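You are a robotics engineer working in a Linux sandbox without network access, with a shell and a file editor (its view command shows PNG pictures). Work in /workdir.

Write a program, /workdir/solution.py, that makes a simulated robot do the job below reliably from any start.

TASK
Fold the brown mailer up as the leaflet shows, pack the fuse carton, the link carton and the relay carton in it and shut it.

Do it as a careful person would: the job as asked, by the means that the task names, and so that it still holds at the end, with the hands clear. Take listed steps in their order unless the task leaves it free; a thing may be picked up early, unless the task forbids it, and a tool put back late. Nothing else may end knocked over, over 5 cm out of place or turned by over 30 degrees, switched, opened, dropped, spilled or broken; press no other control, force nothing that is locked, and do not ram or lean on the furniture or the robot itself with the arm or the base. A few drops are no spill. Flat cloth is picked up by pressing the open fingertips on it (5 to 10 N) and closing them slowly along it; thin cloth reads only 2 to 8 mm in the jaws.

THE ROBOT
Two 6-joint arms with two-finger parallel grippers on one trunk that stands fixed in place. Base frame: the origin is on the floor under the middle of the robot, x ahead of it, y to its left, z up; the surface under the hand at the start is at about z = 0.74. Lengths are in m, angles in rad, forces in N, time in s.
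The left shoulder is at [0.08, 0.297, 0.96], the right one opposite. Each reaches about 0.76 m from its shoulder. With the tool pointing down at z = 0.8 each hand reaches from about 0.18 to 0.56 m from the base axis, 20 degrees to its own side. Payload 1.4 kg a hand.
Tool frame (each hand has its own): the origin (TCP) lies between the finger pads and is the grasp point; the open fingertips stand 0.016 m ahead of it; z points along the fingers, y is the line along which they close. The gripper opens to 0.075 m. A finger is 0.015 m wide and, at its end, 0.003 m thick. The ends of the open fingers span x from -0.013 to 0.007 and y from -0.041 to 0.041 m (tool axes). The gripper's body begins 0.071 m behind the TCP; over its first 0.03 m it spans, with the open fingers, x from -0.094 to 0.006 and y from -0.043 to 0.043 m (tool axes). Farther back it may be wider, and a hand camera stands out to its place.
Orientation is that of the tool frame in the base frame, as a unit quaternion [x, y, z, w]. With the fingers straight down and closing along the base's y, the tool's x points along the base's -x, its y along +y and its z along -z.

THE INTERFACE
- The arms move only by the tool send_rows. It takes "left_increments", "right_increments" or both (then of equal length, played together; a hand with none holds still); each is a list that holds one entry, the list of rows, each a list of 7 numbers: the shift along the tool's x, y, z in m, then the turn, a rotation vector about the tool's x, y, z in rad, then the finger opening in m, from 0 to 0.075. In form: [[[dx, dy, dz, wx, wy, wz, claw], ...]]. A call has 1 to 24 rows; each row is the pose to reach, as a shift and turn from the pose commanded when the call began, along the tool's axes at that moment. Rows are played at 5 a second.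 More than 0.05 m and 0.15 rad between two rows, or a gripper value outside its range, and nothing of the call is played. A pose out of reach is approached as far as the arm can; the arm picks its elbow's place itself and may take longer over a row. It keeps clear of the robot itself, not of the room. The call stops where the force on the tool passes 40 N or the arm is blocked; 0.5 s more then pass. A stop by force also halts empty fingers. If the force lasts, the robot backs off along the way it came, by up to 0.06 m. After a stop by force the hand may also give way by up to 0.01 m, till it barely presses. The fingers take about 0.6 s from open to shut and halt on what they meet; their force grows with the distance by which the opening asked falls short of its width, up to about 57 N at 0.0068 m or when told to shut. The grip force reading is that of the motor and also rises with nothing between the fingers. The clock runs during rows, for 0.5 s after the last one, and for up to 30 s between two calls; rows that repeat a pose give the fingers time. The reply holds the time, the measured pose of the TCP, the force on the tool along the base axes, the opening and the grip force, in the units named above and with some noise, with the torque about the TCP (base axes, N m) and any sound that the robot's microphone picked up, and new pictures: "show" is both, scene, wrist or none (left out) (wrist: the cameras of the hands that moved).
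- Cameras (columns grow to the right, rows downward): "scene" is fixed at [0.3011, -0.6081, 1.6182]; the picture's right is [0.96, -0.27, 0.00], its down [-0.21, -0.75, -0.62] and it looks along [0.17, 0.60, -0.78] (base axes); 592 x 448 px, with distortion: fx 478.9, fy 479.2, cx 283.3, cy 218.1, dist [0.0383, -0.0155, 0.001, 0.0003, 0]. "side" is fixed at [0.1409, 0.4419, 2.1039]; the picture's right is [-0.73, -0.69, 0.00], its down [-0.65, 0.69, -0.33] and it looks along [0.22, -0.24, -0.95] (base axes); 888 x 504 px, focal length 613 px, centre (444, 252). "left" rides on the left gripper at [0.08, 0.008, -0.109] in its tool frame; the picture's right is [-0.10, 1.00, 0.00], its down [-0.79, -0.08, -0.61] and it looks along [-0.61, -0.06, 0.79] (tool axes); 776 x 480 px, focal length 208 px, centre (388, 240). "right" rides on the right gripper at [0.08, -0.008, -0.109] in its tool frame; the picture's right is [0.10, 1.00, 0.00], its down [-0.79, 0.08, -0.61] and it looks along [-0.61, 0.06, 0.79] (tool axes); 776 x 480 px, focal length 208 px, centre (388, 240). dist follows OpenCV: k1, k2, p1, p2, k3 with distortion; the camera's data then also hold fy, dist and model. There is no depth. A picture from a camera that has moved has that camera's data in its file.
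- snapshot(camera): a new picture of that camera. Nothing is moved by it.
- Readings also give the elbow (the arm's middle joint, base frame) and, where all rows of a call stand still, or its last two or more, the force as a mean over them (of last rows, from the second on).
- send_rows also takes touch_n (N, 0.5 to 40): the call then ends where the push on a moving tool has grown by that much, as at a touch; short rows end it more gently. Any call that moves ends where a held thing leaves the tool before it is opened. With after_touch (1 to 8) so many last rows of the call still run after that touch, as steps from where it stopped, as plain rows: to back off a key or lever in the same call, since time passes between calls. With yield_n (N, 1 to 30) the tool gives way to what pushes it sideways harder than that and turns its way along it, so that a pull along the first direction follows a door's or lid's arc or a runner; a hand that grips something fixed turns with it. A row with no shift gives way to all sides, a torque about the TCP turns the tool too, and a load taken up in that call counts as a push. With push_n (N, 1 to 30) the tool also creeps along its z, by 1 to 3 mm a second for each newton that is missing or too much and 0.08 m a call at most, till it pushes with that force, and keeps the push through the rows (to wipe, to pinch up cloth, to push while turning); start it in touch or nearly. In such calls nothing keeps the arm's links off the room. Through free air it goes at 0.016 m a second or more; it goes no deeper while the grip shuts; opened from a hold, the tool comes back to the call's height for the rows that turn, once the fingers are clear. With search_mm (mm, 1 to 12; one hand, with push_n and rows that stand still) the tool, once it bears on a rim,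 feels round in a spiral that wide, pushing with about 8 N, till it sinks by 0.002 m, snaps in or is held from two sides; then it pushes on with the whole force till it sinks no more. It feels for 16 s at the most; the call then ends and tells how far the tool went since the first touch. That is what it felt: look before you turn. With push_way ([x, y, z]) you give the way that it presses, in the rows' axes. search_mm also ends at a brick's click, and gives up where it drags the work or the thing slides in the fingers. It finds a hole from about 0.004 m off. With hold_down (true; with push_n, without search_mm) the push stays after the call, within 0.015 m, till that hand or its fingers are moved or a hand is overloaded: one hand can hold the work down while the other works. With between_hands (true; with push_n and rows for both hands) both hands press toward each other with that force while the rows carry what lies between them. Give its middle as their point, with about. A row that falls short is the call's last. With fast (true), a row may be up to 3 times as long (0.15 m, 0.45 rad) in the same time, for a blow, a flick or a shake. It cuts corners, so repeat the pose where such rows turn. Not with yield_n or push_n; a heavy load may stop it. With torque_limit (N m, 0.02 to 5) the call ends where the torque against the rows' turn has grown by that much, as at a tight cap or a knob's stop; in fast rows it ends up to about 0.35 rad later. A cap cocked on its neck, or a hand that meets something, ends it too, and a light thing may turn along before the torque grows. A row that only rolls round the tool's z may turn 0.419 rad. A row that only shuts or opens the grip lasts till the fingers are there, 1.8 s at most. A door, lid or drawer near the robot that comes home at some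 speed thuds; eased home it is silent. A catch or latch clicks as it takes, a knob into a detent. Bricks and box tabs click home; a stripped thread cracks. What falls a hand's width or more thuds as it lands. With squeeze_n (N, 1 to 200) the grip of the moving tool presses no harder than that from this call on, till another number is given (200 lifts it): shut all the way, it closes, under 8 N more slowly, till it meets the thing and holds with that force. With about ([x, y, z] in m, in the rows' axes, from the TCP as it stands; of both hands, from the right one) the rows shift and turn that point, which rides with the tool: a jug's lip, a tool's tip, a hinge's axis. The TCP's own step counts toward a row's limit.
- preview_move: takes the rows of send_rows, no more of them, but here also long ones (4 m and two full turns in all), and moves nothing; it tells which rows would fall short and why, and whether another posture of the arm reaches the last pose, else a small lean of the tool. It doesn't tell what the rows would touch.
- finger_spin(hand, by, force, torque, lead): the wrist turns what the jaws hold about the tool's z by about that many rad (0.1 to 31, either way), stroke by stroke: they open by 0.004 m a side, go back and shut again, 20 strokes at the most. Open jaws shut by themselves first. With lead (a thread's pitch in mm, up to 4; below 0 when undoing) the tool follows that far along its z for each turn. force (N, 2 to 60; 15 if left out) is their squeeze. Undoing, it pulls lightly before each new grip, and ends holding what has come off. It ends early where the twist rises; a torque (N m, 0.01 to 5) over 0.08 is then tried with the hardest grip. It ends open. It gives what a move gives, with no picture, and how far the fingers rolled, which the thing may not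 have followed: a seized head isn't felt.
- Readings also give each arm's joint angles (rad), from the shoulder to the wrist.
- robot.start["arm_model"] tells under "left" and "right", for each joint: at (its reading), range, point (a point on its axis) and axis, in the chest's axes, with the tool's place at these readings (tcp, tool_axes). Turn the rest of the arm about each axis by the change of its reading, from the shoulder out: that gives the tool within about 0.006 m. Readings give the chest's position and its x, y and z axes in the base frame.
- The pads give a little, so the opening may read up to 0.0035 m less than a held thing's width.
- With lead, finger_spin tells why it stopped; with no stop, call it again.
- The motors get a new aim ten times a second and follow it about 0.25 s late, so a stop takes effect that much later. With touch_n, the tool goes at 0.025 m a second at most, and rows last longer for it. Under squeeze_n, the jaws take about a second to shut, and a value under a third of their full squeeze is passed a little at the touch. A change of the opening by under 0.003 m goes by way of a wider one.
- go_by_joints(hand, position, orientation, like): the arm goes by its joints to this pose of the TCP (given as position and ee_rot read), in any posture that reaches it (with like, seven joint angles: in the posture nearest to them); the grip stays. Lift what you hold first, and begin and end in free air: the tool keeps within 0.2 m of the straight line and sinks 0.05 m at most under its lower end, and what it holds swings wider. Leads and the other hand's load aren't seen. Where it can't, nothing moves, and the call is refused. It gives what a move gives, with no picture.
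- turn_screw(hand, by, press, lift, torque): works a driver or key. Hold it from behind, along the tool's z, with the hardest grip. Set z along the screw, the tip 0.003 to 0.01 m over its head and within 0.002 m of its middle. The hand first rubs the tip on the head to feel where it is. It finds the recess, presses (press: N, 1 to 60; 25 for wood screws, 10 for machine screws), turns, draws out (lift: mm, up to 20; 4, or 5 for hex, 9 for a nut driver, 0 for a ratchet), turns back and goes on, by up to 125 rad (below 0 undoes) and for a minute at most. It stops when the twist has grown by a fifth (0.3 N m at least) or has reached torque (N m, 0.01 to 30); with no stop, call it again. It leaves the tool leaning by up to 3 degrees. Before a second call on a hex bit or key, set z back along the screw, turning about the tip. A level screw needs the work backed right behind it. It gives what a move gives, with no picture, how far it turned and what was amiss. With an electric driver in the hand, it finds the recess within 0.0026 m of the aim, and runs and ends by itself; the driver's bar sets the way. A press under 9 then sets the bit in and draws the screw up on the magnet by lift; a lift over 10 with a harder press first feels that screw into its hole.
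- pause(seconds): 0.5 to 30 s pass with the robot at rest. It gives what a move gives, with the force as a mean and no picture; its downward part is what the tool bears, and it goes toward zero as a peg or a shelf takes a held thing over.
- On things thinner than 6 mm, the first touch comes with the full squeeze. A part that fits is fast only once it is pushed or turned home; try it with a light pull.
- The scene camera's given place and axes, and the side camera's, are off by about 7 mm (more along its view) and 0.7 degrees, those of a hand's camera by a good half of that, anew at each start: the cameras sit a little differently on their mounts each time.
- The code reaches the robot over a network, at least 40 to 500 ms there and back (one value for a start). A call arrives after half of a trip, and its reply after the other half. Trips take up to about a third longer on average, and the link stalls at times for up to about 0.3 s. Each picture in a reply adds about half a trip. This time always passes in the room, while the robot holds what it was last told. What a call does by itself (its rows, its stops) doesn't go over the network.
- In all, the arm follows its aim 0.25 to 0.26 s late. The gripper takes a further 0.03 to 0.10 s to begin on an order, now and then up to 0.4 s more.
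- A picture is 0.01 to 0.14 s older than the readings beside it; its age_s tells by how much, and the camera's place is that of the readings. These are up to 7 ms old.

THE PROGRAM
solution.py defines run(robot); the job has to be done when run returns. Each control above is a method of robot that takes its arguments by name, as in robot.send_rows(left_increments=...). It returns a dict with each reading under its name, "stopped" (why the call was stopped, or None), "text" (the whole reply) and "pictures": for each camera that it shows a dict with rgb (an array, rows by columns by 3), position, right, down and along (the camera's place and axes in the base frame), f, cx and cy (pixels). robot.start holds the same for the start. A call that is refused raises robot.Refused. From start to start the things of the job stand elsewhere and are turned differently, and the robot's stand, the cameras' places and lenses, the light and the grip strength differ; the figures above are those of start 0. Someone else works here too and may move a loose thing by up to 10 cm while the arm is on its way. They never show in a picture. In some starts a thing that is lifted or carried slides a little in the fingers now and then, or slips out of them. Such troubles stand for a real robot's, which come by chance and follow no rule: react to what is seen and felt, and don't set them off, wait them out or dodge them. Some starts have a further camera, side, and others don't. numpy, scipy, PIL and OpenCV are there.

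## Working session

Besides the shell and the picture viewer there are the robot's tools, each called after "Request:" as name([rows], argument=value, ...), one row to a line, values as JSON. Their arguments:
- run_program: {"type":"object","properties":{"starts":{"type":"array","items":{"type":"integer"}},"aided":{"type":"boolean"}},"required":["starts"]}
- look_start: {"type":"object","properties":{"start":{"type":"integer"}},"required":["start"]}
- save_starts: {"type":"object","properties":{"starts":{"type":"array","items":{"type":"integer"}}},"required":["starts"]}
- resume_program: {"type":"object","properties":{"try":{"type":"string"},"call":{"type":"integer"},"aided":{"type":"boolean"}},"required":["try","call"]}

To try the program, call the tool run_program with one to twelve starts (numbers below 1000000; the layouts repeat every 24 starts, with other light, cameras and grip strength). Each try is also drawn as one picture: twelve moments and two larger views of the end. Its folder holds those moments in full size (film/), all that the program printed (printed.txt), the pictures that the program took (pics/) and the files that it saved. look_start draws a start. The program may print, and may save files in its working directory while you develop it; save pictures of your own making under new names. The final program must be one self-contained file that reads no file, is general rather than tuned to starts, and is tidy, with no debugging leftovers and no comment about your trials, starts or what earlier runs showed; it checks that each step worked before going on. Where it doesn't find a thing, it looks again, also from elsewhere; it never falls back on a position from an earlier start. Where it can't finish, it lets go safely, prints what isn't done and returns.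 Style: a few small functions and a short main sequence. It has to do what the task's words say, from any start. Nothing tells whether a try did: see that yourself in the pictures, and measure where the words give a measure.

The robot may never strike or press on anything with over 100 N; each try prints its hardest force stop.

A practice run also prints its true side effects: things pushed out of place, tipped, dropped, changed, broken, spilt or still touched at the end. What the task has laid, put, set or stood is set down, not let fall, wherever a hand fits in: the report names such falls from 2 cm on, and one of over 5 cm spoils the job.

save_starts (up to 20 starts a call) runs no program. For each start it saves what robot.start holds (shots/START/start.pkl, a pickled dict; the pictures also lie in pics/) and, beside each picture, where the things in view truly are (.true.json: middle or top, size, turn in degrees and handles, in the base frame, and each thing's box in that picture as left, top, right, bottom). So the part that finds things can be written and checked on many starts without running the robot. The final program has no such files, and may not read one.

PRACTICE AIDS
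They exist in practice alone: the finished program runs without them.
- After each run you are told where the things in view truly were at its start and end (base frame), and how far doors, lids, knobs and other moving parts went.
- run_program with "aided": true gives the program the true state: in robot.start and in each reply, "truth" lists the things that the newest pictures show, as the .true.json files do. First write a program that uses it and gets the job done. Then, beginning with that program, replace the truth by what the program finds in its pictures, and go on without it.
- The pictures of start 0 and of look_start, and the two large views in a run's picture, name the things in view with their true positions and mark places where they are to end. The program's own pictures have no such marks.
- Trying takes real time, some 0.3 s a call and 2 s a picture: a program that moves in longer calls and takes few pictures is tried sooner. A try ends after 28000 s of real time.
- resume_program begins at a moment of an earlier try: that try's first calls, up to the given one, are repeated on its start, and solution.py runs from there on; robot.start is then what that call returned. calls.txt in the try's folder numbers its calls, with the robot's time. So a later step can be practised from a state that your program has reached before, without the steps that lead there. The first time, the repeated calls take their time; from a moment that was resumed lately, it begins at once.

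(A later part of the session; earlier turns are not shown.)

```bash
cd /workdir && wc -l src/*.py exp/*.py t/*.py && cat b.sh
```

```text
   99 src/10_kin.py
   47 src/20_model.py
  122 src/25_view.py
  140 src/30_arm.py
   88 src/40_see.py
  278 src/50_fold.py
  283 exp/50_fold_049.py
   33 exp/cal.py
   35 exp/dev.py
    9 exp/e.py
   11 exp/e2.py
   14 exp/e_back.py
   10 exp/e_walls.py
   66 exp/p.py
   33 exp/q.py
   62 t/cal.py
   31 t/cal2.py
   40 t/cal3.py
   33 t/cal4.py
   45 t/chk.py
   91 t/fake.py
   13 t/fing.py
   20 t/fv.py
   35 t/geo.py
    6 t/k.py
   11 t/lib.py
   10 t/ov.py
   14 t/ov2.py
    9 t/rec.py
   14 t/s1.py
   12 t/s2.py
   19 t/s3.py
    8 t/show.py
   29 t/u.py
 1770 total
#!/bin/bash
cd /workdir; cat src/*.py "$@" > solution.py; python3 -m py_compile solution.py; date
```

```bash
cd /workdir && cat src/0*.py src/10_kin.py src/20_model.py 2>/dev/null
```

```text
from collections import namedtuple

import cv2
import numpy as np
from numpy.linalg import inv, norm
from scipy.ndimage import map_coordinates
from scipy.optimize import least_squares
from scipy.spatial.transform import Rotation

TABLE = 740.0
X, Y, Z = np.eye(3)
WRIST = np.array([-44, 0, -166])


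def turn(axis, degrees):
    return cv2.Rodrigues(np.radians(degrees) * np.asarray(axis, float))[0]


def pose(place=(0, 0, 0), axes=np.eye(3)):
    result = np.eye(4)
    result[:3, :3], result[:3, 3] = axes, place
    return result


def lying(x, y, heading):
    return pose([x, y, TABLE], turn(Z, heading))


def heading_of(frame):
    return np.degrees(np.arctan2(frame[1, 0], frame[0, 0]))


def hinge(point, axis, degrees):
    axes = turn(axis, degrees)
    return pose(point - axes @ point, axes)


def carry(frame, points):
    return np.asarray(points, float) @ frame[:3, :3].T + frame[:3, 3]


def nudge(six):
    return pose(six[:3], cv2.Rodrigues(np.asarray(six[3:], float))[0])


def offset(start, end):
    """Shift and rotation vector from one pose to another, in the axes of the first."""
    step = np.linalg.inv(start) @ end
    return np.r_[step[:3, 3], Rotation.from_matrix(step[:3, :3]).as_rotvec()]


class Chain:
    """Kinematics of one arm."""

    def __init__(self, model, chest):
        self.used = [i for i, (low, high) in enumerate(model["range"]) if high > low]
        self.home = np.array(model["at"])[self.used]
        self.limits = np.array(model["range"])[self.used] + [0.01, -0.01]
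        self.points = 1000 * (np.array(model["point"])[self.used] + chest)
        axes = np.array(model["axis"])[self.used]
        self.axes = axes / np.linalg.norm(axes, axis=1)[:, None]
        self.tool = pose(1000 * (np.array(model["tcp"]) + chest),
                         Rotation.from_matrix(np.transpose(model["tool_axes"])).as_matrix())

    def links(self, joints):
        frame, frames = np.eye(4), []
        for point, axis, angle in zip(self.points, self.axes, np.degrees(joints - self.home)):
            frame = frame @ hinge(point, axis, angle)
            frames.append(frame)
        return np.array(frames)

    def forward(self, joints):
        """The tool's pose and its Jacobian."""
        frames = self.links(joints)
        tool = frames[-1] @ self.tool
        axes = np.einsum("nij,nj->ni", frames[:, :3, :3], self.axes)
        points = np.einsum("nij,nj->ni", frames[:, :3, :3], self.points) + frames[:, :3, 3]
        return tool, np.c_[np.cross(axes, tool[:3, 3] - points), axes].T

    def guess(self, goal):
        """The start posture, swung round toward a pose."""
        now, then = [np.arctan2(*(carry(p, WRIST) - self.points[0])[1::-1]) for p in (self.tool, goal)]
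        return np.r_[self.home[0] + self.axes[0, 2] * (then - now), self.home[1:5], 0]

    def inverse(self, goal, joints, bend=lambda joints: joints):
        """Joint angles for a pose of the tool, or None where it is out of reach."""
        for _ in range(40):
            tool, jacobian = self.forward(bend(joints))
            miss = (offset(tool, goal).reshape(2, 3) @ tool[:3, :3].T).ravel()
            if np.abs(miss[:3]).max() < 0.02 and np.abs(miss[3:]).max() < 2e-4:
                return joints
            step = np.linalg.lstsq(jacobian, miss, rcond=1e-7)[0]
            joints = np.clip(joints + step * min(1, 0.4 / np.abs(step).max()), *self.limits.T)
        return None


def pointing(heading, tilt, roll=0):
    """Tool axes: the fingers lean from straight down by tilt toward heading, then roll."""
    return turn(Z, heading) @ turn(Y, 180 - tilt) @ turn(Z, -roll)


# The blank as it lies flat, in mm: x to the right, y toward the lid, z up from the table.
CARD = 3.0
MIDDLE = np.array([0, 45, CARD])


def both_halves(half):
    return half + [(-x, y) for x, y in half[::-1]]


def blank_panels():
    """name: (parent, point on the crease, axis of the crease, outline)"""
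    ear = [(100, 62), (151, 62), (154.5, 66), (154.5, 104), (130, 117.5), (100, 120)]
    panels = {
        "floor": (None, (0, 0), X, both_halves([(103.4, -59), (103.4, 59)])),
        "front": ("floor", (0, -59), -X, both_halves(
            [(4, -112), (8, -115), (10, -121.7), (100, -121.7), (100, -59)])),
        "back": ("floor", (0, 59), X, both_halves([(100, 59), (100, 121.8)])),
        "lid": ("back", (0, 121.8), X, both_halves([(92, 121.8), (92, 236.2)])),
        "tuck": ("lid", (0, 236.2), X, both_halves(
            [(87.3, 236.2), (87.3, 271), (84.4, 282), (76, 290.4), (65, 293.3)])),
    }
    for side in (1, -1):
        for name, parent, crease, outline in [
            ("front ear", "front", 100, [(x, -y) for x, y in ear[::-1]]),
            ("back ear", "back", 100, ear),
            ("outer", "floor", 103.4, [(103.4, -60), (166.4, -60), (166.4, 60), (103.4, 60)]),
            ("rim", ("outer", side), 166.4, [(166.4, -56), (173.2, -56), (173.2, 56), (166.4, 56)]),
            ("inner", ("rim", side), 173.2, [(173.2, -56), (233.5, -53), (233.5, 53), (173.2, 56)]),
            ("wing", "lid", 92, [(92, 124), (102, 126), (115, 133), (130, 148), (146, 172),
                                 (146, 211), (92, 229.5)]),
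        ]:
            panels[name, side] = (parent, (side * crease, 0), -side * Y,
                                  [(side * x, y) for x, y in outline[::side]])
    return {name: (parent, np.r_[point, CARD / 2], axis, np.array(outline, float))
            for name, (parent, point, axis, outline) in panels.items()}


PANELS = blank_panels()


def panel_frames(angles):
    frames = {None: np.eye(4)}
    for name, (parent, point, axis, _) in PANELS.items():
        frames[name] = frames[parent] @ hinge(point, axis, angles.get(name, 0))
    return frames
```

```bash
cd /workdir && cat src/25_view.py src/30_arm.py
```

```text
def edge_samples():
    """Points along the edges of all panels: the panel's number, the point, and the way the edge runs."""
    samples = []
    for number, (*_, outline) in enumerate(PANELS.values()):
        for start, way in zip(outline, np.roll(outline, -1, 0) - outline):
            count = max(1, int(norm(way) / 5))
            samples += [(number, [*(start + way * (i + 0.5) / count), 0], [*(way / norm(way)), 0]) for i in range(count)]
    return [np.array(column) for column in zip(*samples)]


EDGES = edge_samples()
SLABS = [np.array([(x, y, z) for x, y in outline for z in (0, CARD)]) for *_, outline in PANELS.values()]


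def camera_pose(picture):
    axes = np.transpose([picture["right"], picture["down"], picture["along"]])
    return pose(1000 * np.array(picture["position"]), Rotation.from_matrix(axes).as_matrix())


class View:
    """A picture, its colours, and the pose of its camera."""

    def __init__(self, picture, eye):
        self.eye = eye
        self.focal = np.array([picture["f"], picture.get("fy", picture["f"])])
        self.centre = np.array([picture["cx"], picture["cy"]])
        self.distortion = np.array(picture.get("dist", np.zeros(5)), float)
        rgb = cv2.GaussianBlur(np.float32(picture["rgb"]), (0, 0), 0.6)
        self.hsv = cv2.cvtColor(rgb, cv2.COLOR_RGB2HSV)
        self.tint = (rgb[..., 0] - rgb[..., 1]) / (rgb.sum(2) + 20)
        self.table = (self.tint < -0.06) & self.coloured(170, 25, 0.15)
        self.card = (self.tint > 0.035) & self.coloured(31, 12, 0.22)
        self.cover = np.float32(self.card) - self.table

    def coloured(self, hue, spread, saturation):
        return (abs((self.hsv[..., 0] - hue + 180) % 360 - 180) < spread) & (self.hsv[..., 1] > saturation) & (self.hsv[..., 2] > 25)

    def project(self, points, frames=np.eye(4)):
        """Pixels of points that are given in one frame, or each in its own."""
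        frames = inv(self.eye) @ frames
        points = np.einsum("...ij,...j->...i", frames[..., :3, :3], points) + frames[..., :3, 3]
        flat = points[..., :2] / np.maximum(points[..., 2:], 10)
        k1, k2, p1, p2, k3 = self.distortion
        square = np.minimum((flat ** 2).sum(-1, keepdims=True), 1.5)
        scale = 1 + square * (k1 + square * (k2 + square * k3)) + 2 * flat @ [[p2], [p1]]
        return self.centre + self.focal * (flat * scale + square * [p2, p1])

    def ground(self, pixels, height=0):
        """Where the rays through pixels come down to a height over the table."""
        flat = cv2.undistortPoints(((pixels - self.centre) / self.focal).reshape(-1, 1, 2), np.eye(3), self.distortion)
        rays = np.c_[flat[:, 0], np.ones(len(flat))] @ self.eye[:3, :3].T
        return self.eye[:3, 3] + rays * (TABLE + height - self.eye[2, 3]) / np.minimum(rays[:, 2:], -0.01)

    def silhouette(self, frames):
        mask = np.zeros(self.tint.shape, np.uint8)
        counts = [len(slab) for slab in SLABS]
        pixels = np.int32(16 * self.project(np.concatenate(SLABS), np.repeat(frames, counts, 0)))
        for corners in np.split(pixels, np.cumsum(counts[:-1])):
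            cv2.fillConvexPoly(mask, cv2.convexHull(corners), 1, shift=4)
        return mask

    def overlap(self, frames):
        """How much more card than table the picture shows where the panels would be."""
        mask = self.silhouette(frames)
        return cv2.mean(self.cover, mask)[0] * cv2.countNonZero(mask)

    def match(self, frames, reach):
        """Pair the panels' outline with nearby borders of card and table. Gives the misses as a function of frames."""
        panel, points, along = [np.concatenate([column, column]) for column in EDGES]
        low, high, ahead = [self.project(points + shift, frames[panel]) for shift in (0, CARD * Z, along)]
        normal = (ahead - low)[:, ::-1] * np.repeat([[1, -1], [-1, 1]], len(panel) // 2, 0)
        normal /= norm(normal, axis=1, keepdims=True) + 1e-9
        points = points + np.outer(((high - low) * normal).sum(1) > 0, CARD * Z)
        pixels = self.project(points, frames[panel])
        free = map_coordinates(self.silhouette(frames), (pixels + 2.5 * normal).T[::-1], order=0, cval=1) == 0
        panel, points, pixels, normal = panel[free], points[free], pixels[free], normal[free]

        steps = np.arange(-reach - 2.5, reach + 2.6, 0.5)
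        line = map_coordinates(self.tint, (pixels + steps[:, None, None] * normal).T[::-1], order=1)
        drop = (line[:, 4:-6] - line[:, 6:-4]) * (line[:, :-10] > 0.035) * (line[:, 10:] < -0.06)
        best, found = drop.argmax(1), drop.max(1) > 0.01
        ramp = np.take_along_axis(line, best[:, None] + np.arange(11), 1)[found]
        border = steps[best[found]] + (((ramp - ramp[:, -1:]) / (ramp[:, :1] - ramp[:, -1:])).clip(0, 1).sum(1) - 0.5) / 2
        return lambda frames: ((self.project(points[found], frames[panel[found]]) - pixels[found]) * normal[found]).sum(1) - border


def fit_edges(views, arrange, spread, reaches):
    """The numbers, likely within spread, for which the panels that arrange gives fit the borders in the views."""
    numbers, unit = np.zeros(len(spread)), np.eye(len(spread))
    for reach in reaches:
        frames = arrange(numbers * spread)
        matches = [view.match(frames, reach) for view in views]

        def misses(numbers):
            frames = arrange(numbers * spread)
            return np.concatenate([match(frames) for match in matches])

        miss, change = misses(numbers), 0 * numbers
        slopes = np.array([misses(numbers + 1e-3 * way) - miss for way in unit]) / 1e-3
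        for tolerance in np.geomspace(reach, reach / 5, 6):
            weighed = slopes * 0.2 / (1 + ((miss + change @ slopes) / tolerance) ** 2)
            change = -np.linalg.solve(weighed @ slopes.T + unit, weighed @ miss + numbers)
        numbers += change
    miss = misses(numbers)
    trace("fit", len(miss), np.median(abs(miss)).round(2), numbers.round(1) if len(numbers) == 18 else "")
    if len(miss) < 40 or np.median(abs(miss)) > 1.2:
        raise Trouble("the mailer's outline is not found in the pictures")


def climb(merit, numbers, steps):
    """Change one number after another, by ever smaller steps, as long as the merit grows."""
    numbers, best = np.array(numbers, float), merit(numbers)
    for scale in (4, 2, 1):
        before = None
        while best != before:
            before = best
            for change in np.r_[np.diag(steps), -np.diag(steps)] * scale:
                if (value := merit(numbers + change)) > best:
                    numbers, best = numbers + change, value
    return numbers


HAND_WEIGHT_AT = np.array([-35, 0, -85])
SAG = np.array([0, 1, 3.2, 3.1, 13, 7.5]) * 1e-5  # rad for each mm of lever
STIFFNESS = np.array([260, 320, 270, 24, 16, 10])  # N m for each rad

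NO_PUSH = np.zeros(6)

Step = namedtuple("Step", "pose gap push", defaults=(0, NO_PUSH))


def touch(place, axes, point, gap=0, force=0 * Z, acting=None):
    """The step that brings a point of the hand to a place, pushing there or at another point."""
    lever = axes @ (point if acting is None else acting)
    return Step(pose(place - axes @ point, axes), gap, np.r_[force, np.cross(lever, force)])


def moved(frame, step):
    return Step(frame @ step.pose, step.gap, (step.push.reshape(2, 3) @ frame[:3, :3].T).ravel())


class Trouble(Exception):
    """A step did not work."""


class Hand:
    """One arm. Poses are true ones in mm; bias holds by how much its joints are misread."""

    def __init__(self, name, start):
        self.name, self.side = name, 1 if name == "right" else -1
        self.chain = Chain(start["arm_model"][name], np.array(start["chest position"]))
        self.bias, self.base = np.zeros(6), np.eye(4)
        self.gap = 1000 * start[name + "_finger_gap"]
        self.read(start)
        self.plan, self.push = self.joints, NO_PUSH
        self.mount = inv(self.chain.forward(self.joints)[0]) @ camera_pose(start["pictures"][name])

    def read(self, reply):
        joints = np.array(reply[self.name + "_joint angles"])[self.chain.used]
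        told = pose(1000 * np.array(reply[self.name + "_position"]),
                    Rotation.from_quat(reply[self.name + "_ee_rot"]).as_matrix())
        exact = self.chain.inverse(told, joints)
        self.joints = joints if exact is None else exact
        self.force = np.array(reply[self.name + "_ft_force"])
        self.opening = 1000 * reply[self.name + "_finger_gap"]

    def bend(self, joints):
        """The true joint angles: misread by a bias, and sagging under the hand's weight."""
        tool, jacobian = self.chain.forward(joints)
        lever = jacobian[2] + np.cross(jacobian[3:].T, tool[:3, :3] @ HAND_WEIGHT_AT)[:, 2]
        return joints + self.bias - SAG * lever

    def true(self, joints):
        return self.base @ self.chain.forward(self.bend(joints))[0]

    @property
    def at(self):
        return self.true(self.joints)

    @property
    def step(self):
        return Step(self.true(self.plan), self.gap, self.push)

    def solve(self, goal, near):
        joints = self.chain.inverse(np.linalg.inv(self.base) @ goal, near, self.bend)
        if joints is None:
            raise Trouble(f"the {self.name} hand cannot reach {goal[:3, 3].round()} {goal[:3,2].round(2)}")
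        return joints

    def order(self, joints, push):
        """The pose to command so that the soft joints press with this force."""
        torques = self.chain.forward(joints)[1].T @ push / 1000
        return self.chain.forward(np.clip(joints + torques / STIFFNESS, *self.chain.limits.T))[0]

    def rows(self, path, counts):
        rows, joints = [], self.plan
        for last, step, count in zip(path, path[1:], counts):
            for share in np.arange(1, count + 1) / count:
                joints = self.solve(last.pose @ nudge(share * offset(last.pose, step.pose)), joints)
                rows.append((joints, step.gap, last.push + share * (step.push - last.push)))
        return rows

    def increments(self, rows):
        start = self.order(self.plan, self.push)
        return [(np.r_[offset(start, self.order(joints, push)), gap] / [1e3, 1e3, 1e3, 1, 1, 1, 1e3]).tolist()
                for joints, gap, push in rows]


def row_count(last, step, speed, times=1):
    way = offset(last.pose, step.pose)
    return 1 + int(times * max(norm(way[:3]) / (0.2 * speed), norm(way[3:]) / 0.12,
                               norm((step.push - last.push)[:3]) / 6))


class Cell:
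    def __init__(self, robot):
        self.robot, self.reply = robot, robot.start
        self.left, self.right = Hand("left", robot.start), Hand("right", robot.start)
        self.hands = {-1: self.left, 1: self.right}
        self.scene = camera_pose(robot.start["pictures"]["scene"])

    def take(self, reply):
        self.reply = reply
        for hand in self.hands.values():
            hand.read(reply)

    def pause(self, seconds):
        self.take(self.robot.pause(seconds=seconds))

    def views(self, *cameras):
        self.pause(0.5)
        eyes = {"scene": self.scene, **{hand.name: hand.at @ hand.mount for hand in self.hands.values()}}
        return [View(self.robot.snapshot(camera=name)["pictures"][name], eyes[name]) for name in cameras or eyes]

    def move(self, paths, speed=100, settle=0, **options):
        """Take each hand through its steps on straight lines, the hands keeping pace with each other."""
        paths = {hand: [hand.step, *steps] for hand, steps in paths.items()}
        counts = np.max([[row_count(*pair, speed) for pair in zip(path, path[1:])] for path in paths.values()], 0)
        rows = {hand: hand.rows(path, counts) for hand, path in paths.items()}
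        self.play({hand: own + own[-1:] * settle for hand, own in rows.items()}, options)

    def swing(self, steps, **options):
        """Take each hand to its step through free air, all joints turning evenly."""
        ways = {hand: hand.solve(step.pose, hand.chain.guess(step.pose)) - hand.plan for hand, step in steps.items()}
        count = max(row_count(Step(hand.true(hand.plan + way * i / 8)), Step(hand.true(hand.plan + way * (i + 1) / 8)), 200, 8)
                    for hand, way in ways.items() for i in range(8))
        self.play({hand: [(hand.plan + way * (i + 1) / count, steps[hand].gap, NO_PUSH) for i in range(count)]
                   for hand, way in ways.items()}, options)

    def play(self, rows, options):
        for first in range(0, max(map(len, rows.values())), 24):
            parts = {hand: own[first:first + 24] for hand, own in rows.items()}
            self.take(self.robot.send_rows(
                **{hand.name + "_increments": [hand.increments(part)] for hand, part in parts.items()}, **options))
            if self.reply["stopped"] or "out of reach" in self.reply["text"]:
                for hand in self.hands.values():
                    hand.plan, hand.push = hand.joints, NO_PUSH
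                raise Trouble(f"a move was stopped: {self.reply['stopped'] or 'out of reach'}")
            for hand, part in parts.items():
                hand.plan, hand.gap, hand.push = part[-1]
```

```bash
cd /workdir && cat src/40_see.py src/50_fold.py
```

```text
class Mailer:
    """Where the mailer is and how far each of its panels is folded, as last seen."""

    def __init__(self, cell):
        self.cell, self.pose, self.angles = cell, None, dict.fromkeys(PANELS, 0)
        self.bent = []

    def numbers(self):
        return np.r_[self.pose[:2, 3], heading_of(self.pose), [self.angles[name] for name in self.bent]]

    def arrange(self, numbers):
        self.pose = lying(*numbers[:3])
        self.angles.update(zip(self.bent, numbers[3:]))
        return self.pose @ np.array([frame for name, frame in panel_frames(self.angles).items() if name])

    def merit(self, views):
        def overlap(numbers):
            frames = self.arrange(numbers)
            return sum(view.overlap(frames) for view in views)
        return overlap

    def find(self, views):
        """Search the whole table for the flat blank."""
        borders = [view.card & (cv2.dilate(np.uint8(view.table), np.ones((7, 7))) > 0) for view in views]
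        places = [place for view, border in zip(views, borders) if border.any()
                  for place in view.ground(np.argwhere(border)[::5, ::-1]) if norm(place[:2]) < 750]
        if not places:
            raise Trouble("no card is seen on the table")
        merit = self.merit(views)
        starts = [(*(np.median(places, 0) - turn(Z, heading) @ MIDDLE)[:2], heading) for heading in range(0, 360, 30)]
        self.arrange(max((climb(merit, start, [8, 8, 3]) for start in starts), key=merit))

    def fit(self, views):
        start, count, merit = self.numbers(), len(self.bent), self.merit(views)
        start = climb(lambda numbers: merit(numbers) - 3 * abs(numbers - start).sum(), start, [5, 5, 2] + count * [4])
        fit_edges(views, lambda change: self.arrange(start + change), np.array([20, 20, 10] + count * [6]), [8, 5, 3])

    def look(self, *cameras, expect=()):
        """Measure the mailer anew. expect: the angles at which the panels that have just been worked should stand."""
        self.angles.update(expect)
        self.bent += [name for name in expect if name not in self.bent]
        self.fit(self.cell.views(*cameras))


def calibrate(cell, mailer, scene, shots):
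    """Learn from pictures of the flat blank how the arms are misread and how the cameras sit."""
    start, eye, mounts = mailer.numbers(), cell.scene, {hand: hand.mount for hand in cell.hands.values()}

    def arrange(numbers):
        cell.scene = scene.eye = eye @ nudge(numbers[3:9])
        for (hand, mount), own in zip(mounts.items(), numbers[9:].reshape(2, 3, 6)):
            shoulder = pose(hand.chain.points[0])
            hand.bias, hand.mount, hand.base = own[0], mount @ nudge(own[1]), shoulder @ nudge(own[2]) @ inv(shoulder)
        for view, hand, joints in shots:
            view.eye = hand.true(joints) @ hand.mount
        return mailer.arrange(start + numbers[:3])

    arm = np.r_[0.01, 0.01, 0.01, 0.05, 0.03, 0.03, np.repeat([4, 0.007, 15, 0.02], 3)]
    fit_edges([scene] + [view for view, *_ in shots], arrange,
              np.r_[40, 40, 8, np.repeat([10, 0.012], 3), arm, arm], [40, 30, 20, 12, 6, 3, 3])


Carton = namedtuple("Carton", "name size colour place")
CARTONS = [Carton("fuse carton", (85, 34, 28), (358, 16, 0.5), (-50, 8)),
           Carton("link carton", (75, 40, 24), (50, 9, 0.58), (48, 8)),
           Carton("relay carton", (50, 36, 30), (218, 16, 0.5), (-3, 8))]
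CORNERS = np.array([(x, y, z) for x in (-0.5, 0.5) for y in (-0.5, 0.5) for z in (0, 1)])
COMPASS = np.array([turn(Z, angle)[:2, 0] for angle in range(0, 360, 15)]).T


def spot_carton(view, carton):
    """The poses at which a carton would look like a patch of its colour in a view, each with its miss in mm."""
    sides, label = view.coloured(*carton.colour), (view.cover == 0) & (view.hsv[..., 2] > 125)
    mask = cv2.morphologyEx(np.uint8(sides | label), cv2.MORPH_CLOSE, np.ones((5, 5)))
    patches = cv2.connectedComponents(cv2.morphologyEx(mask, cv2.MORPH_OPEN, np.ones((3, 3))))[1]
    found = []
    for patch in np.flatnonzero(np.bincount(patches[sides & (patches > 0)]) > 20):
        pixels = np.argwhere(patches == patch)[:, ::-1]
        extent, middle = (pixels @ COMPASS).max(0) + 0.5, view.ground(pixels.mean(0), carton.size[2] / 2)[0]
        if norm(middle[:2]) < 950 and middle[0] > 150:
            fit = min((least_squares(lambda numbers: (view.project(CORNERS * carton.size, lying(*numbers)) @ COMPASS).max(0) - extent,
                                     [*middle[:2], heading], max_nfev=15) for heading in (5, 65, 125)), key=lambda fit: fit.cost)
            miss = np.sqrt(np.mean(fit.fun ** 2))
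            if miss < 0.8 + 0.04 * np.ptp(pixels, axis=0).mean():
                found.append(((miss + 0.5) * norm(middle - view.eye[:3, 3]) / view.focal[0], lying(*fit.x)))
    return found


FRICTION = 0.65


class Worker:
    """A hand at the mailer. Its steps are given from the mailer's middle: x to the hand's own side, y away."""

    def __init__(self, cell, hand, mailer, heading=-90):
        self.cell, self.hand, self.mailer = cell, hand, mailer
        self.square = pose(axes=turn(Z, -90 - heading)) @ np.diag([hand.side, 1, 1, 1])
        self.flip = np.diag([1, hand.side, 1, 1])

    @property
    def frame(self):
        return self.mailer.pose @ self.square

    def placed(self, step):
        step = moved(self.frame, step)
        return Step(step.pose @ self.flip, step.gap, step.push * np.repeat([1, self.hand.side], 3))

    def local(self, tool):
        return inv(self.frame) @ tool @ self.flip

    def move(self, *steps, **options):
        self.cell.move({self.hand: [self.placed(step) for step in steps]}, **options)

    def swing(self, step):
        self.cell.swing({self.hand: self.placed(step)})

    def shift(self, *shifts, gap=None, **options):
        """Stop pressing, then go to places given from where the hand is."""
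        here = Step(self.local(self.hand.step.pose), self.hand.gap if gap is None else gap)
        self.move(here, here, *[shifted(here, shift) for shift in shifts], **options)


def shifted(step, shift):
    return Step(pose(shift) @ step.pose, step.gap)


def toward(angle):
    return turn(-Y, angle) @ X


def leaning(angle, tilt=35):
    """Tool axes for fingers that lie flat on a panel which has risen by this angle."""
    return turn(-Y, angle - 90) @ pointing(90, tilt)


def arc(start, end):
    return np.linspace(start, end, int(abs(end - start) / 7) + 2)


def rest(worker):
    worker.cell.swing({worker.hand: Step(pose([300, -worker.hand.side * 370, 960], pointing(0, 0)), worker.hand.gap)})


def press(worker, place, axes, gap, force):
    steps = [touch(place, axes, (6, 0, 16), gap, -push * Z) for push in (0, force)]
    worker.swing(shifted(steps[0], 90 * Z))
    worker.move(shifted(steps[0], 6 * Z))
    worker.move(*steps, speed=15)


def glide(middle, way, degrees):
    """Stages of a turn about a point which at the same time goes its way."""
    return [pose(share * way) @ hinge(middle, Z, share * degrees) for share in np.linspace(0, 1, 12)]


def upright(hand, place):
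    """The steepest tool axes with which the arm reaches a place on the table."""
    way = (place - hand.chain.points[0])[:2]
    heading = np.degrees(np.arctan2(way[1], way[0]))
    return pointing(heading, max(-8, (norm(way) - 440) / 4.3), -heading)


def press_tracks(cell, stages, near):
    """The ways of two small panels, one for each hand, that stay in easy reach for as many stages as can be."""
    spots = [(side * x, y, CARD) for side in (1, -1) for x, y in [(127, -88), (135, 0), (203, 0), (127, 88), (118, 185)]]
    tracks = np.array([carry(stage, spots) for stage in stages]).swapaxes(0, 1)

    def merit(pair):
        reach = np.max([norm((track - hand.chain.points[0])[:, :2], axis=1) for track, hand in zip(pair, cell.hands.values())], 0)
        fine = (reach < 520) & (np.min(pair, 0)[:, 0] > near) & ((pair[0] - pair[1])[:, 1] > 170)
        return np.cumprod(fine).sum(), -reach.max()

    best = max(((left, right) for left in tracks for right in tracks), key=merit)
    return np.array(best)[:, :merit(best)[0]]


def drag(cell, mailer, goal, near=345):
    """Slide the flat blank toward a pose under the fingertips of both hands. It is turned only once it is near."""
    middle = carry(mailer.pose, MIDDLE)
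    way = carry(goal, MIDDLE) - middle
    degrees = heading_of(goal @ inv(mailer.pose)) if norm(way) < 70 else 0
    stages, paths = [stage @ mailer.pose for stage in glide(middle, 1.1 * way, 1.1 * degrees)], {}
    for hand, places in zip(cell.hands.values(), press_tracks(cell, stages, near)):
        pushes = [8 * (FRICTION * step / (norm(step) + 0.05) - Z) for step in np.diff(places, axis=0, append=places[-1:])]
        paths[hand] = [touch(place, upright(hand, place), (3, 0, 16), 0, push) for place, push in zip(places, pushes)]
        note(f" {len(places)} {carry(inv(mailer.pose), places[0])} {places[0]} {places[-1]}")
    cell.swing({hand: shifted(path[0], 70 * Z) for hand, path in paths.items()})
    cell.move({hand: [shifted(path[0], 6 * Z)] for hand, path in paths.items()})
    cell.move({hand: [shifted(path[0], 0 * Z), *path] for hand, path in paths.items()}, speed=25)
    cell.move({hand: [shifted(path[-1], height * Z) for height in (0, 70)] for hand, path in paths.items()})
    mailer.pose = stages[len(places) - 1]
    note(f" aimed {mailer.pose[:2, 3]} {heading_of(mailer.pose):.0f}")


def span(worker, crease, width, now, angle, force=18, squeeze=14):
    """Grip a panel between its crease and its edge and tip it up, so that the edge stays off the table."""
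    x, y, _ = crease = crease + CARD / 2 * Z
    width = (width * toward(now) + CARD / 2 * toward(now - 90))[0]
    gap, wide = width + 7, min(75, width + 12)

    def at_edge(clear, push=0 * Z):
        return touch(np.array([x + width + clear, y, 0]), leaning(84, 28), (6, -gap / 2, 16), gap, push)

    def at_crease(tip, inside, spread, order, push=force, share=1):
        return touch(crease - inside * X, leaning(90 + tip, 28), (6, spread / 2, 16), order,
                     -push * Z, (6, spread * (share - 0.5), 16))

    worker.swing(shifted(at_edge(5), (50 + now) * Z))
    worker.move(shifted(at_edge(5), 6 * Z))
    worker.move(at_edge(5, -2 * Z), at_edge(-2, -2 * Z - 2 * X), speed=20, settle=1)
    inside = x + 2 - carry(worker.local(worker.hand.at), (6, gap / 2, 16))[0]
    worker.move(at_crease(-2.6, inside, gap, gap, 4, 0.5), at_crease(-2.6, inside, gap, gap, share=0.85), settle=1)
    worker.move(at_crease(-2.6, inside, gap - 2, 0, share=0.85), settle=1, squeeze_n=squeeze)
    worker.move(*[at_crease(tip, inside, gap - 2, 0) for tip in (-2, -1.4, -0.8, -0.2, 0.4, 1.2, 3, 5)],
                *[at_crease(tip, inside - 3.5, width, 0) for tip in arc(10, angle)], speed=40)
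    note(f"span {angle} inside {inside:.0f} g {worker.hand.opening - width:.1f}")
    if worker.hand.opening > width - 9:
        worker.move(*[at_crease(angle - 12, inside - 3.5, width, order, push)
                      for order, push in [(0, force), (wide, force / 2), (wide, 0)]], speed=40)
    worker.shift(15 * Z, speed=40, squeeze_n=200)
    worker.move(shifted(at_edge(5), 70 * Z))


def on_card(crease, angle, reach, gap=0, lean=None, clear=1.5, force=0 * Z):
    """The fingers on a panel that stands at an angle from its crease; if they are open, the outer one touches it."""
    place = crease + reach * toward(angle) + (clear if gap else 0) * toward(angle - 90)
    return touch(place, leaning(angle if lean is None else lean), (0, -gap / 2, 16), gap, force)


def scoop(worker, crease, width):
    """Get the outer finger under the raised edge of a panel and pinch it. Gives how far from the crease."""
    reach = width - 24
    pinch = on_card(crease, 38, reach)
    ready = pinch._replace(gap=2 * (reach * toward(38)[2] - 8) / toward(38)[0])
    worker.swing(shifted(ready, [35, 0, 45]))
    worker.move(shifted(ready, 35 * X), ready, speed=40)
    worker.move(pinch, settle=3)
    note("scoop")
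    return reach


def insist(worker, step, tip, way):
    """The arm is soft: push harder along a way until the fingertip has got there, and stay while the crease sets."""
    lever = step.pose[:3, :3] @ tip
    for _ in range(4):
        lag = (carry(step.pose, tip) - carry(worker.local(worker.hand.at), tip)) @ way
        note(f"  lag {lag:.1f}")
        step = step._replace(push=step.push + np.clip(0.45 * lag, -3, 3) * np.r_[way, np.cross(lever, way)])
        worker.move(step)
    worker.cell.pause(20)
    note("set")


def work_crease(worker, steps):
    """Card springs back: bend the pinched panel far over, let the crease set there and come back."""
    worker.move(*steps)
    for _ in range(2):
        worker.cell.pause(30)
    note("over")
    worker.move(*steps[::-1])
    note(" back")


def let_go(worker, gap=26, back=60):
    worker.shift(0 * Z, -back * worker.local(worker.hand.at)[:3, 2], gap=gap, speed=60)
    note("left")


def tow(worker, goal):
    """Slide the mailer to a pose by the wall that the hand pinches."""
    mailer, hand = worker.mailer, worker.hand
    stages = glide(mailer.pose[:3, 3], (goal - mailer.pose)[:3, 3], heading_of(goal @ inv(mailer.pose)))
    worker.cell.move({hand: [moved(stage, hand.step) for stage in stages]})
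    mailer.pose = goal


def raise_front(worker):
    crease = np.array([59, 28, CARD / 2])
    reach = take_edge(worker, "front", crease, 62.7)
    worker.move(*[on_card(crease, angle, reach, force=-2 * Z) for angle in arc(38, 84)])
    work_crease(worker, [on_card(crease, angle, reach, force=-angle / 35 * Z) for angle in arc(84, 139)])
    tow(worker, pose([395, 45 * worker.hand.side, TABLE], turn(Z, 90 - 90 * worker.hand.side)))
    let_go(worker)


def raise_back(worker, helper):
    crease = np.array([59, 0, CARD / 2])
    reach = take_edge(worker, "tuck", crease + 177.2 * X, 57.1)

    def lift(angle, force=0):
        return on_card(crease + 177.2 * toward(angle), np.interp(angle, [48, 142], [38, 112]), reach,
                       force=1.5 * toward(angle + 90) - force * toward(angle))

    press(helper, np.array([20, -10, CARD]), leaning(74, 16), 0, 12)
    worker.move(*[lift(angle) for angle in arc(3, 98)], lift(98, 5))
    note("98")
    helper.shift(75 * toward(80), [140, 0, 80])
    rest(helper)
    work_crease(worker, [lift(angle, np.interp(angle, [98, 125], [5, 3])) for angle in arc(98, 142)])
    worker.move(*[lift(angle, 3) for angle in arc(98, 84)])
    let_go(worker)


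def front_grip(gap=0, force=0):
    return touch(np.array([25, -59, 40]), pointing(180, 33), 16 * Z, gap, -force * Z)


def hold_front(worker):
    """Pinch the front wall and press it to the table."""
    ready = moved(hinge(-59 * Y, X, 90 - worker.mailer.angles["front"]), front_grip(30))
    worker.swing(shifted(ready, 60 * Z))
    worker.move(ready, speed=60)
    worker.move(ready._replace(gap=0), settle=3)
    worker.move(front_grip(0, 8))
    note("hold front")


def fold_ear(worker, name, axes):
    _, crease, axis, _ = PANELS[name + " ear", 1]
    wall = panel_frames(worker.mailer.angles)[name]

    def lead(angle, clear=6):
        spot = np.interp(angle, [0, 60], [148, 139]), 89 if name == "back" else -89, -clear
        return touch(carry(wall @ hinge(crease, axis, angle), spot), axes, 16 * Z)

    worker.swing(shifted(lead(0, 30), [70, 0, 60]))
    worker.move(shifted(lead(0, 30), 40 * X), lead(0, 30))
    note(" at ear")
    worker.move(*[lead(angle) for angle in arc(0, 152)], speed=50)
    worker.cell.pause(20)
    note("152")
    worker.move(*[lead(angle) for angle in arc(152, 70)], speed=50)
    worker.shift([70, -10, 40])
    note("rel")


def roll_side(worker, holder):
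    crease, rim = np.array([103.4, 0, CARD / 2]), np.array([100, -5, 64.5])

    def under(angle):
        place = crease + np.interp(angle, [0, 90], [115, 105]) * toward(angle) + 5 * toward(angle - 90)
        return touch(place + np.interp(angle, [30, 80], [-42, -15]) * Y, leaning(33, 25), 16 * Z)

    def astride(angle, reach=38):
        """The inner finger on the inner wall as it points at an angle, the outer one behind the outer wall."""
        inner = rim + reach * toward(angle) + 4.5 * toward(angle - 90)
        lean = max(30, angle / 2 - 45)
        gap = np.clip((rim[0] + 4.5 - inner[0]) / toward(lean)[2], 0, 75)
        return touch(inner, leaning(lean, 25), (0, gap / 2, 16), gap)

    worker.swing(shifted(under(7), [45, 0, 40]))
    holder.move(front_grip(), shifted(front_grip(), 24 * Z))
    note("lifted")
    worker.move(shifted(under(7), 45 * X), under(7), speed=50)
    holder.move(front_grip(), front_grip(0, 14), speed=50)
    note("down")
    for part in (arc(7, 30), arc(30, 60), arc(60, 90)):
        worker.move(*[under(angle) for angle in part], speed=50)
        note(f"under {part[-1]}")
    for start in range(90, 270, 30):
        worker.move(*[astride(angle) for angle in arc(start, start + 30)], speed=50)
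        note(f"astride {start + 30}")
    worker.move(astride(270)._replace(gap=0), settle=3)
    note("squeezed")
```

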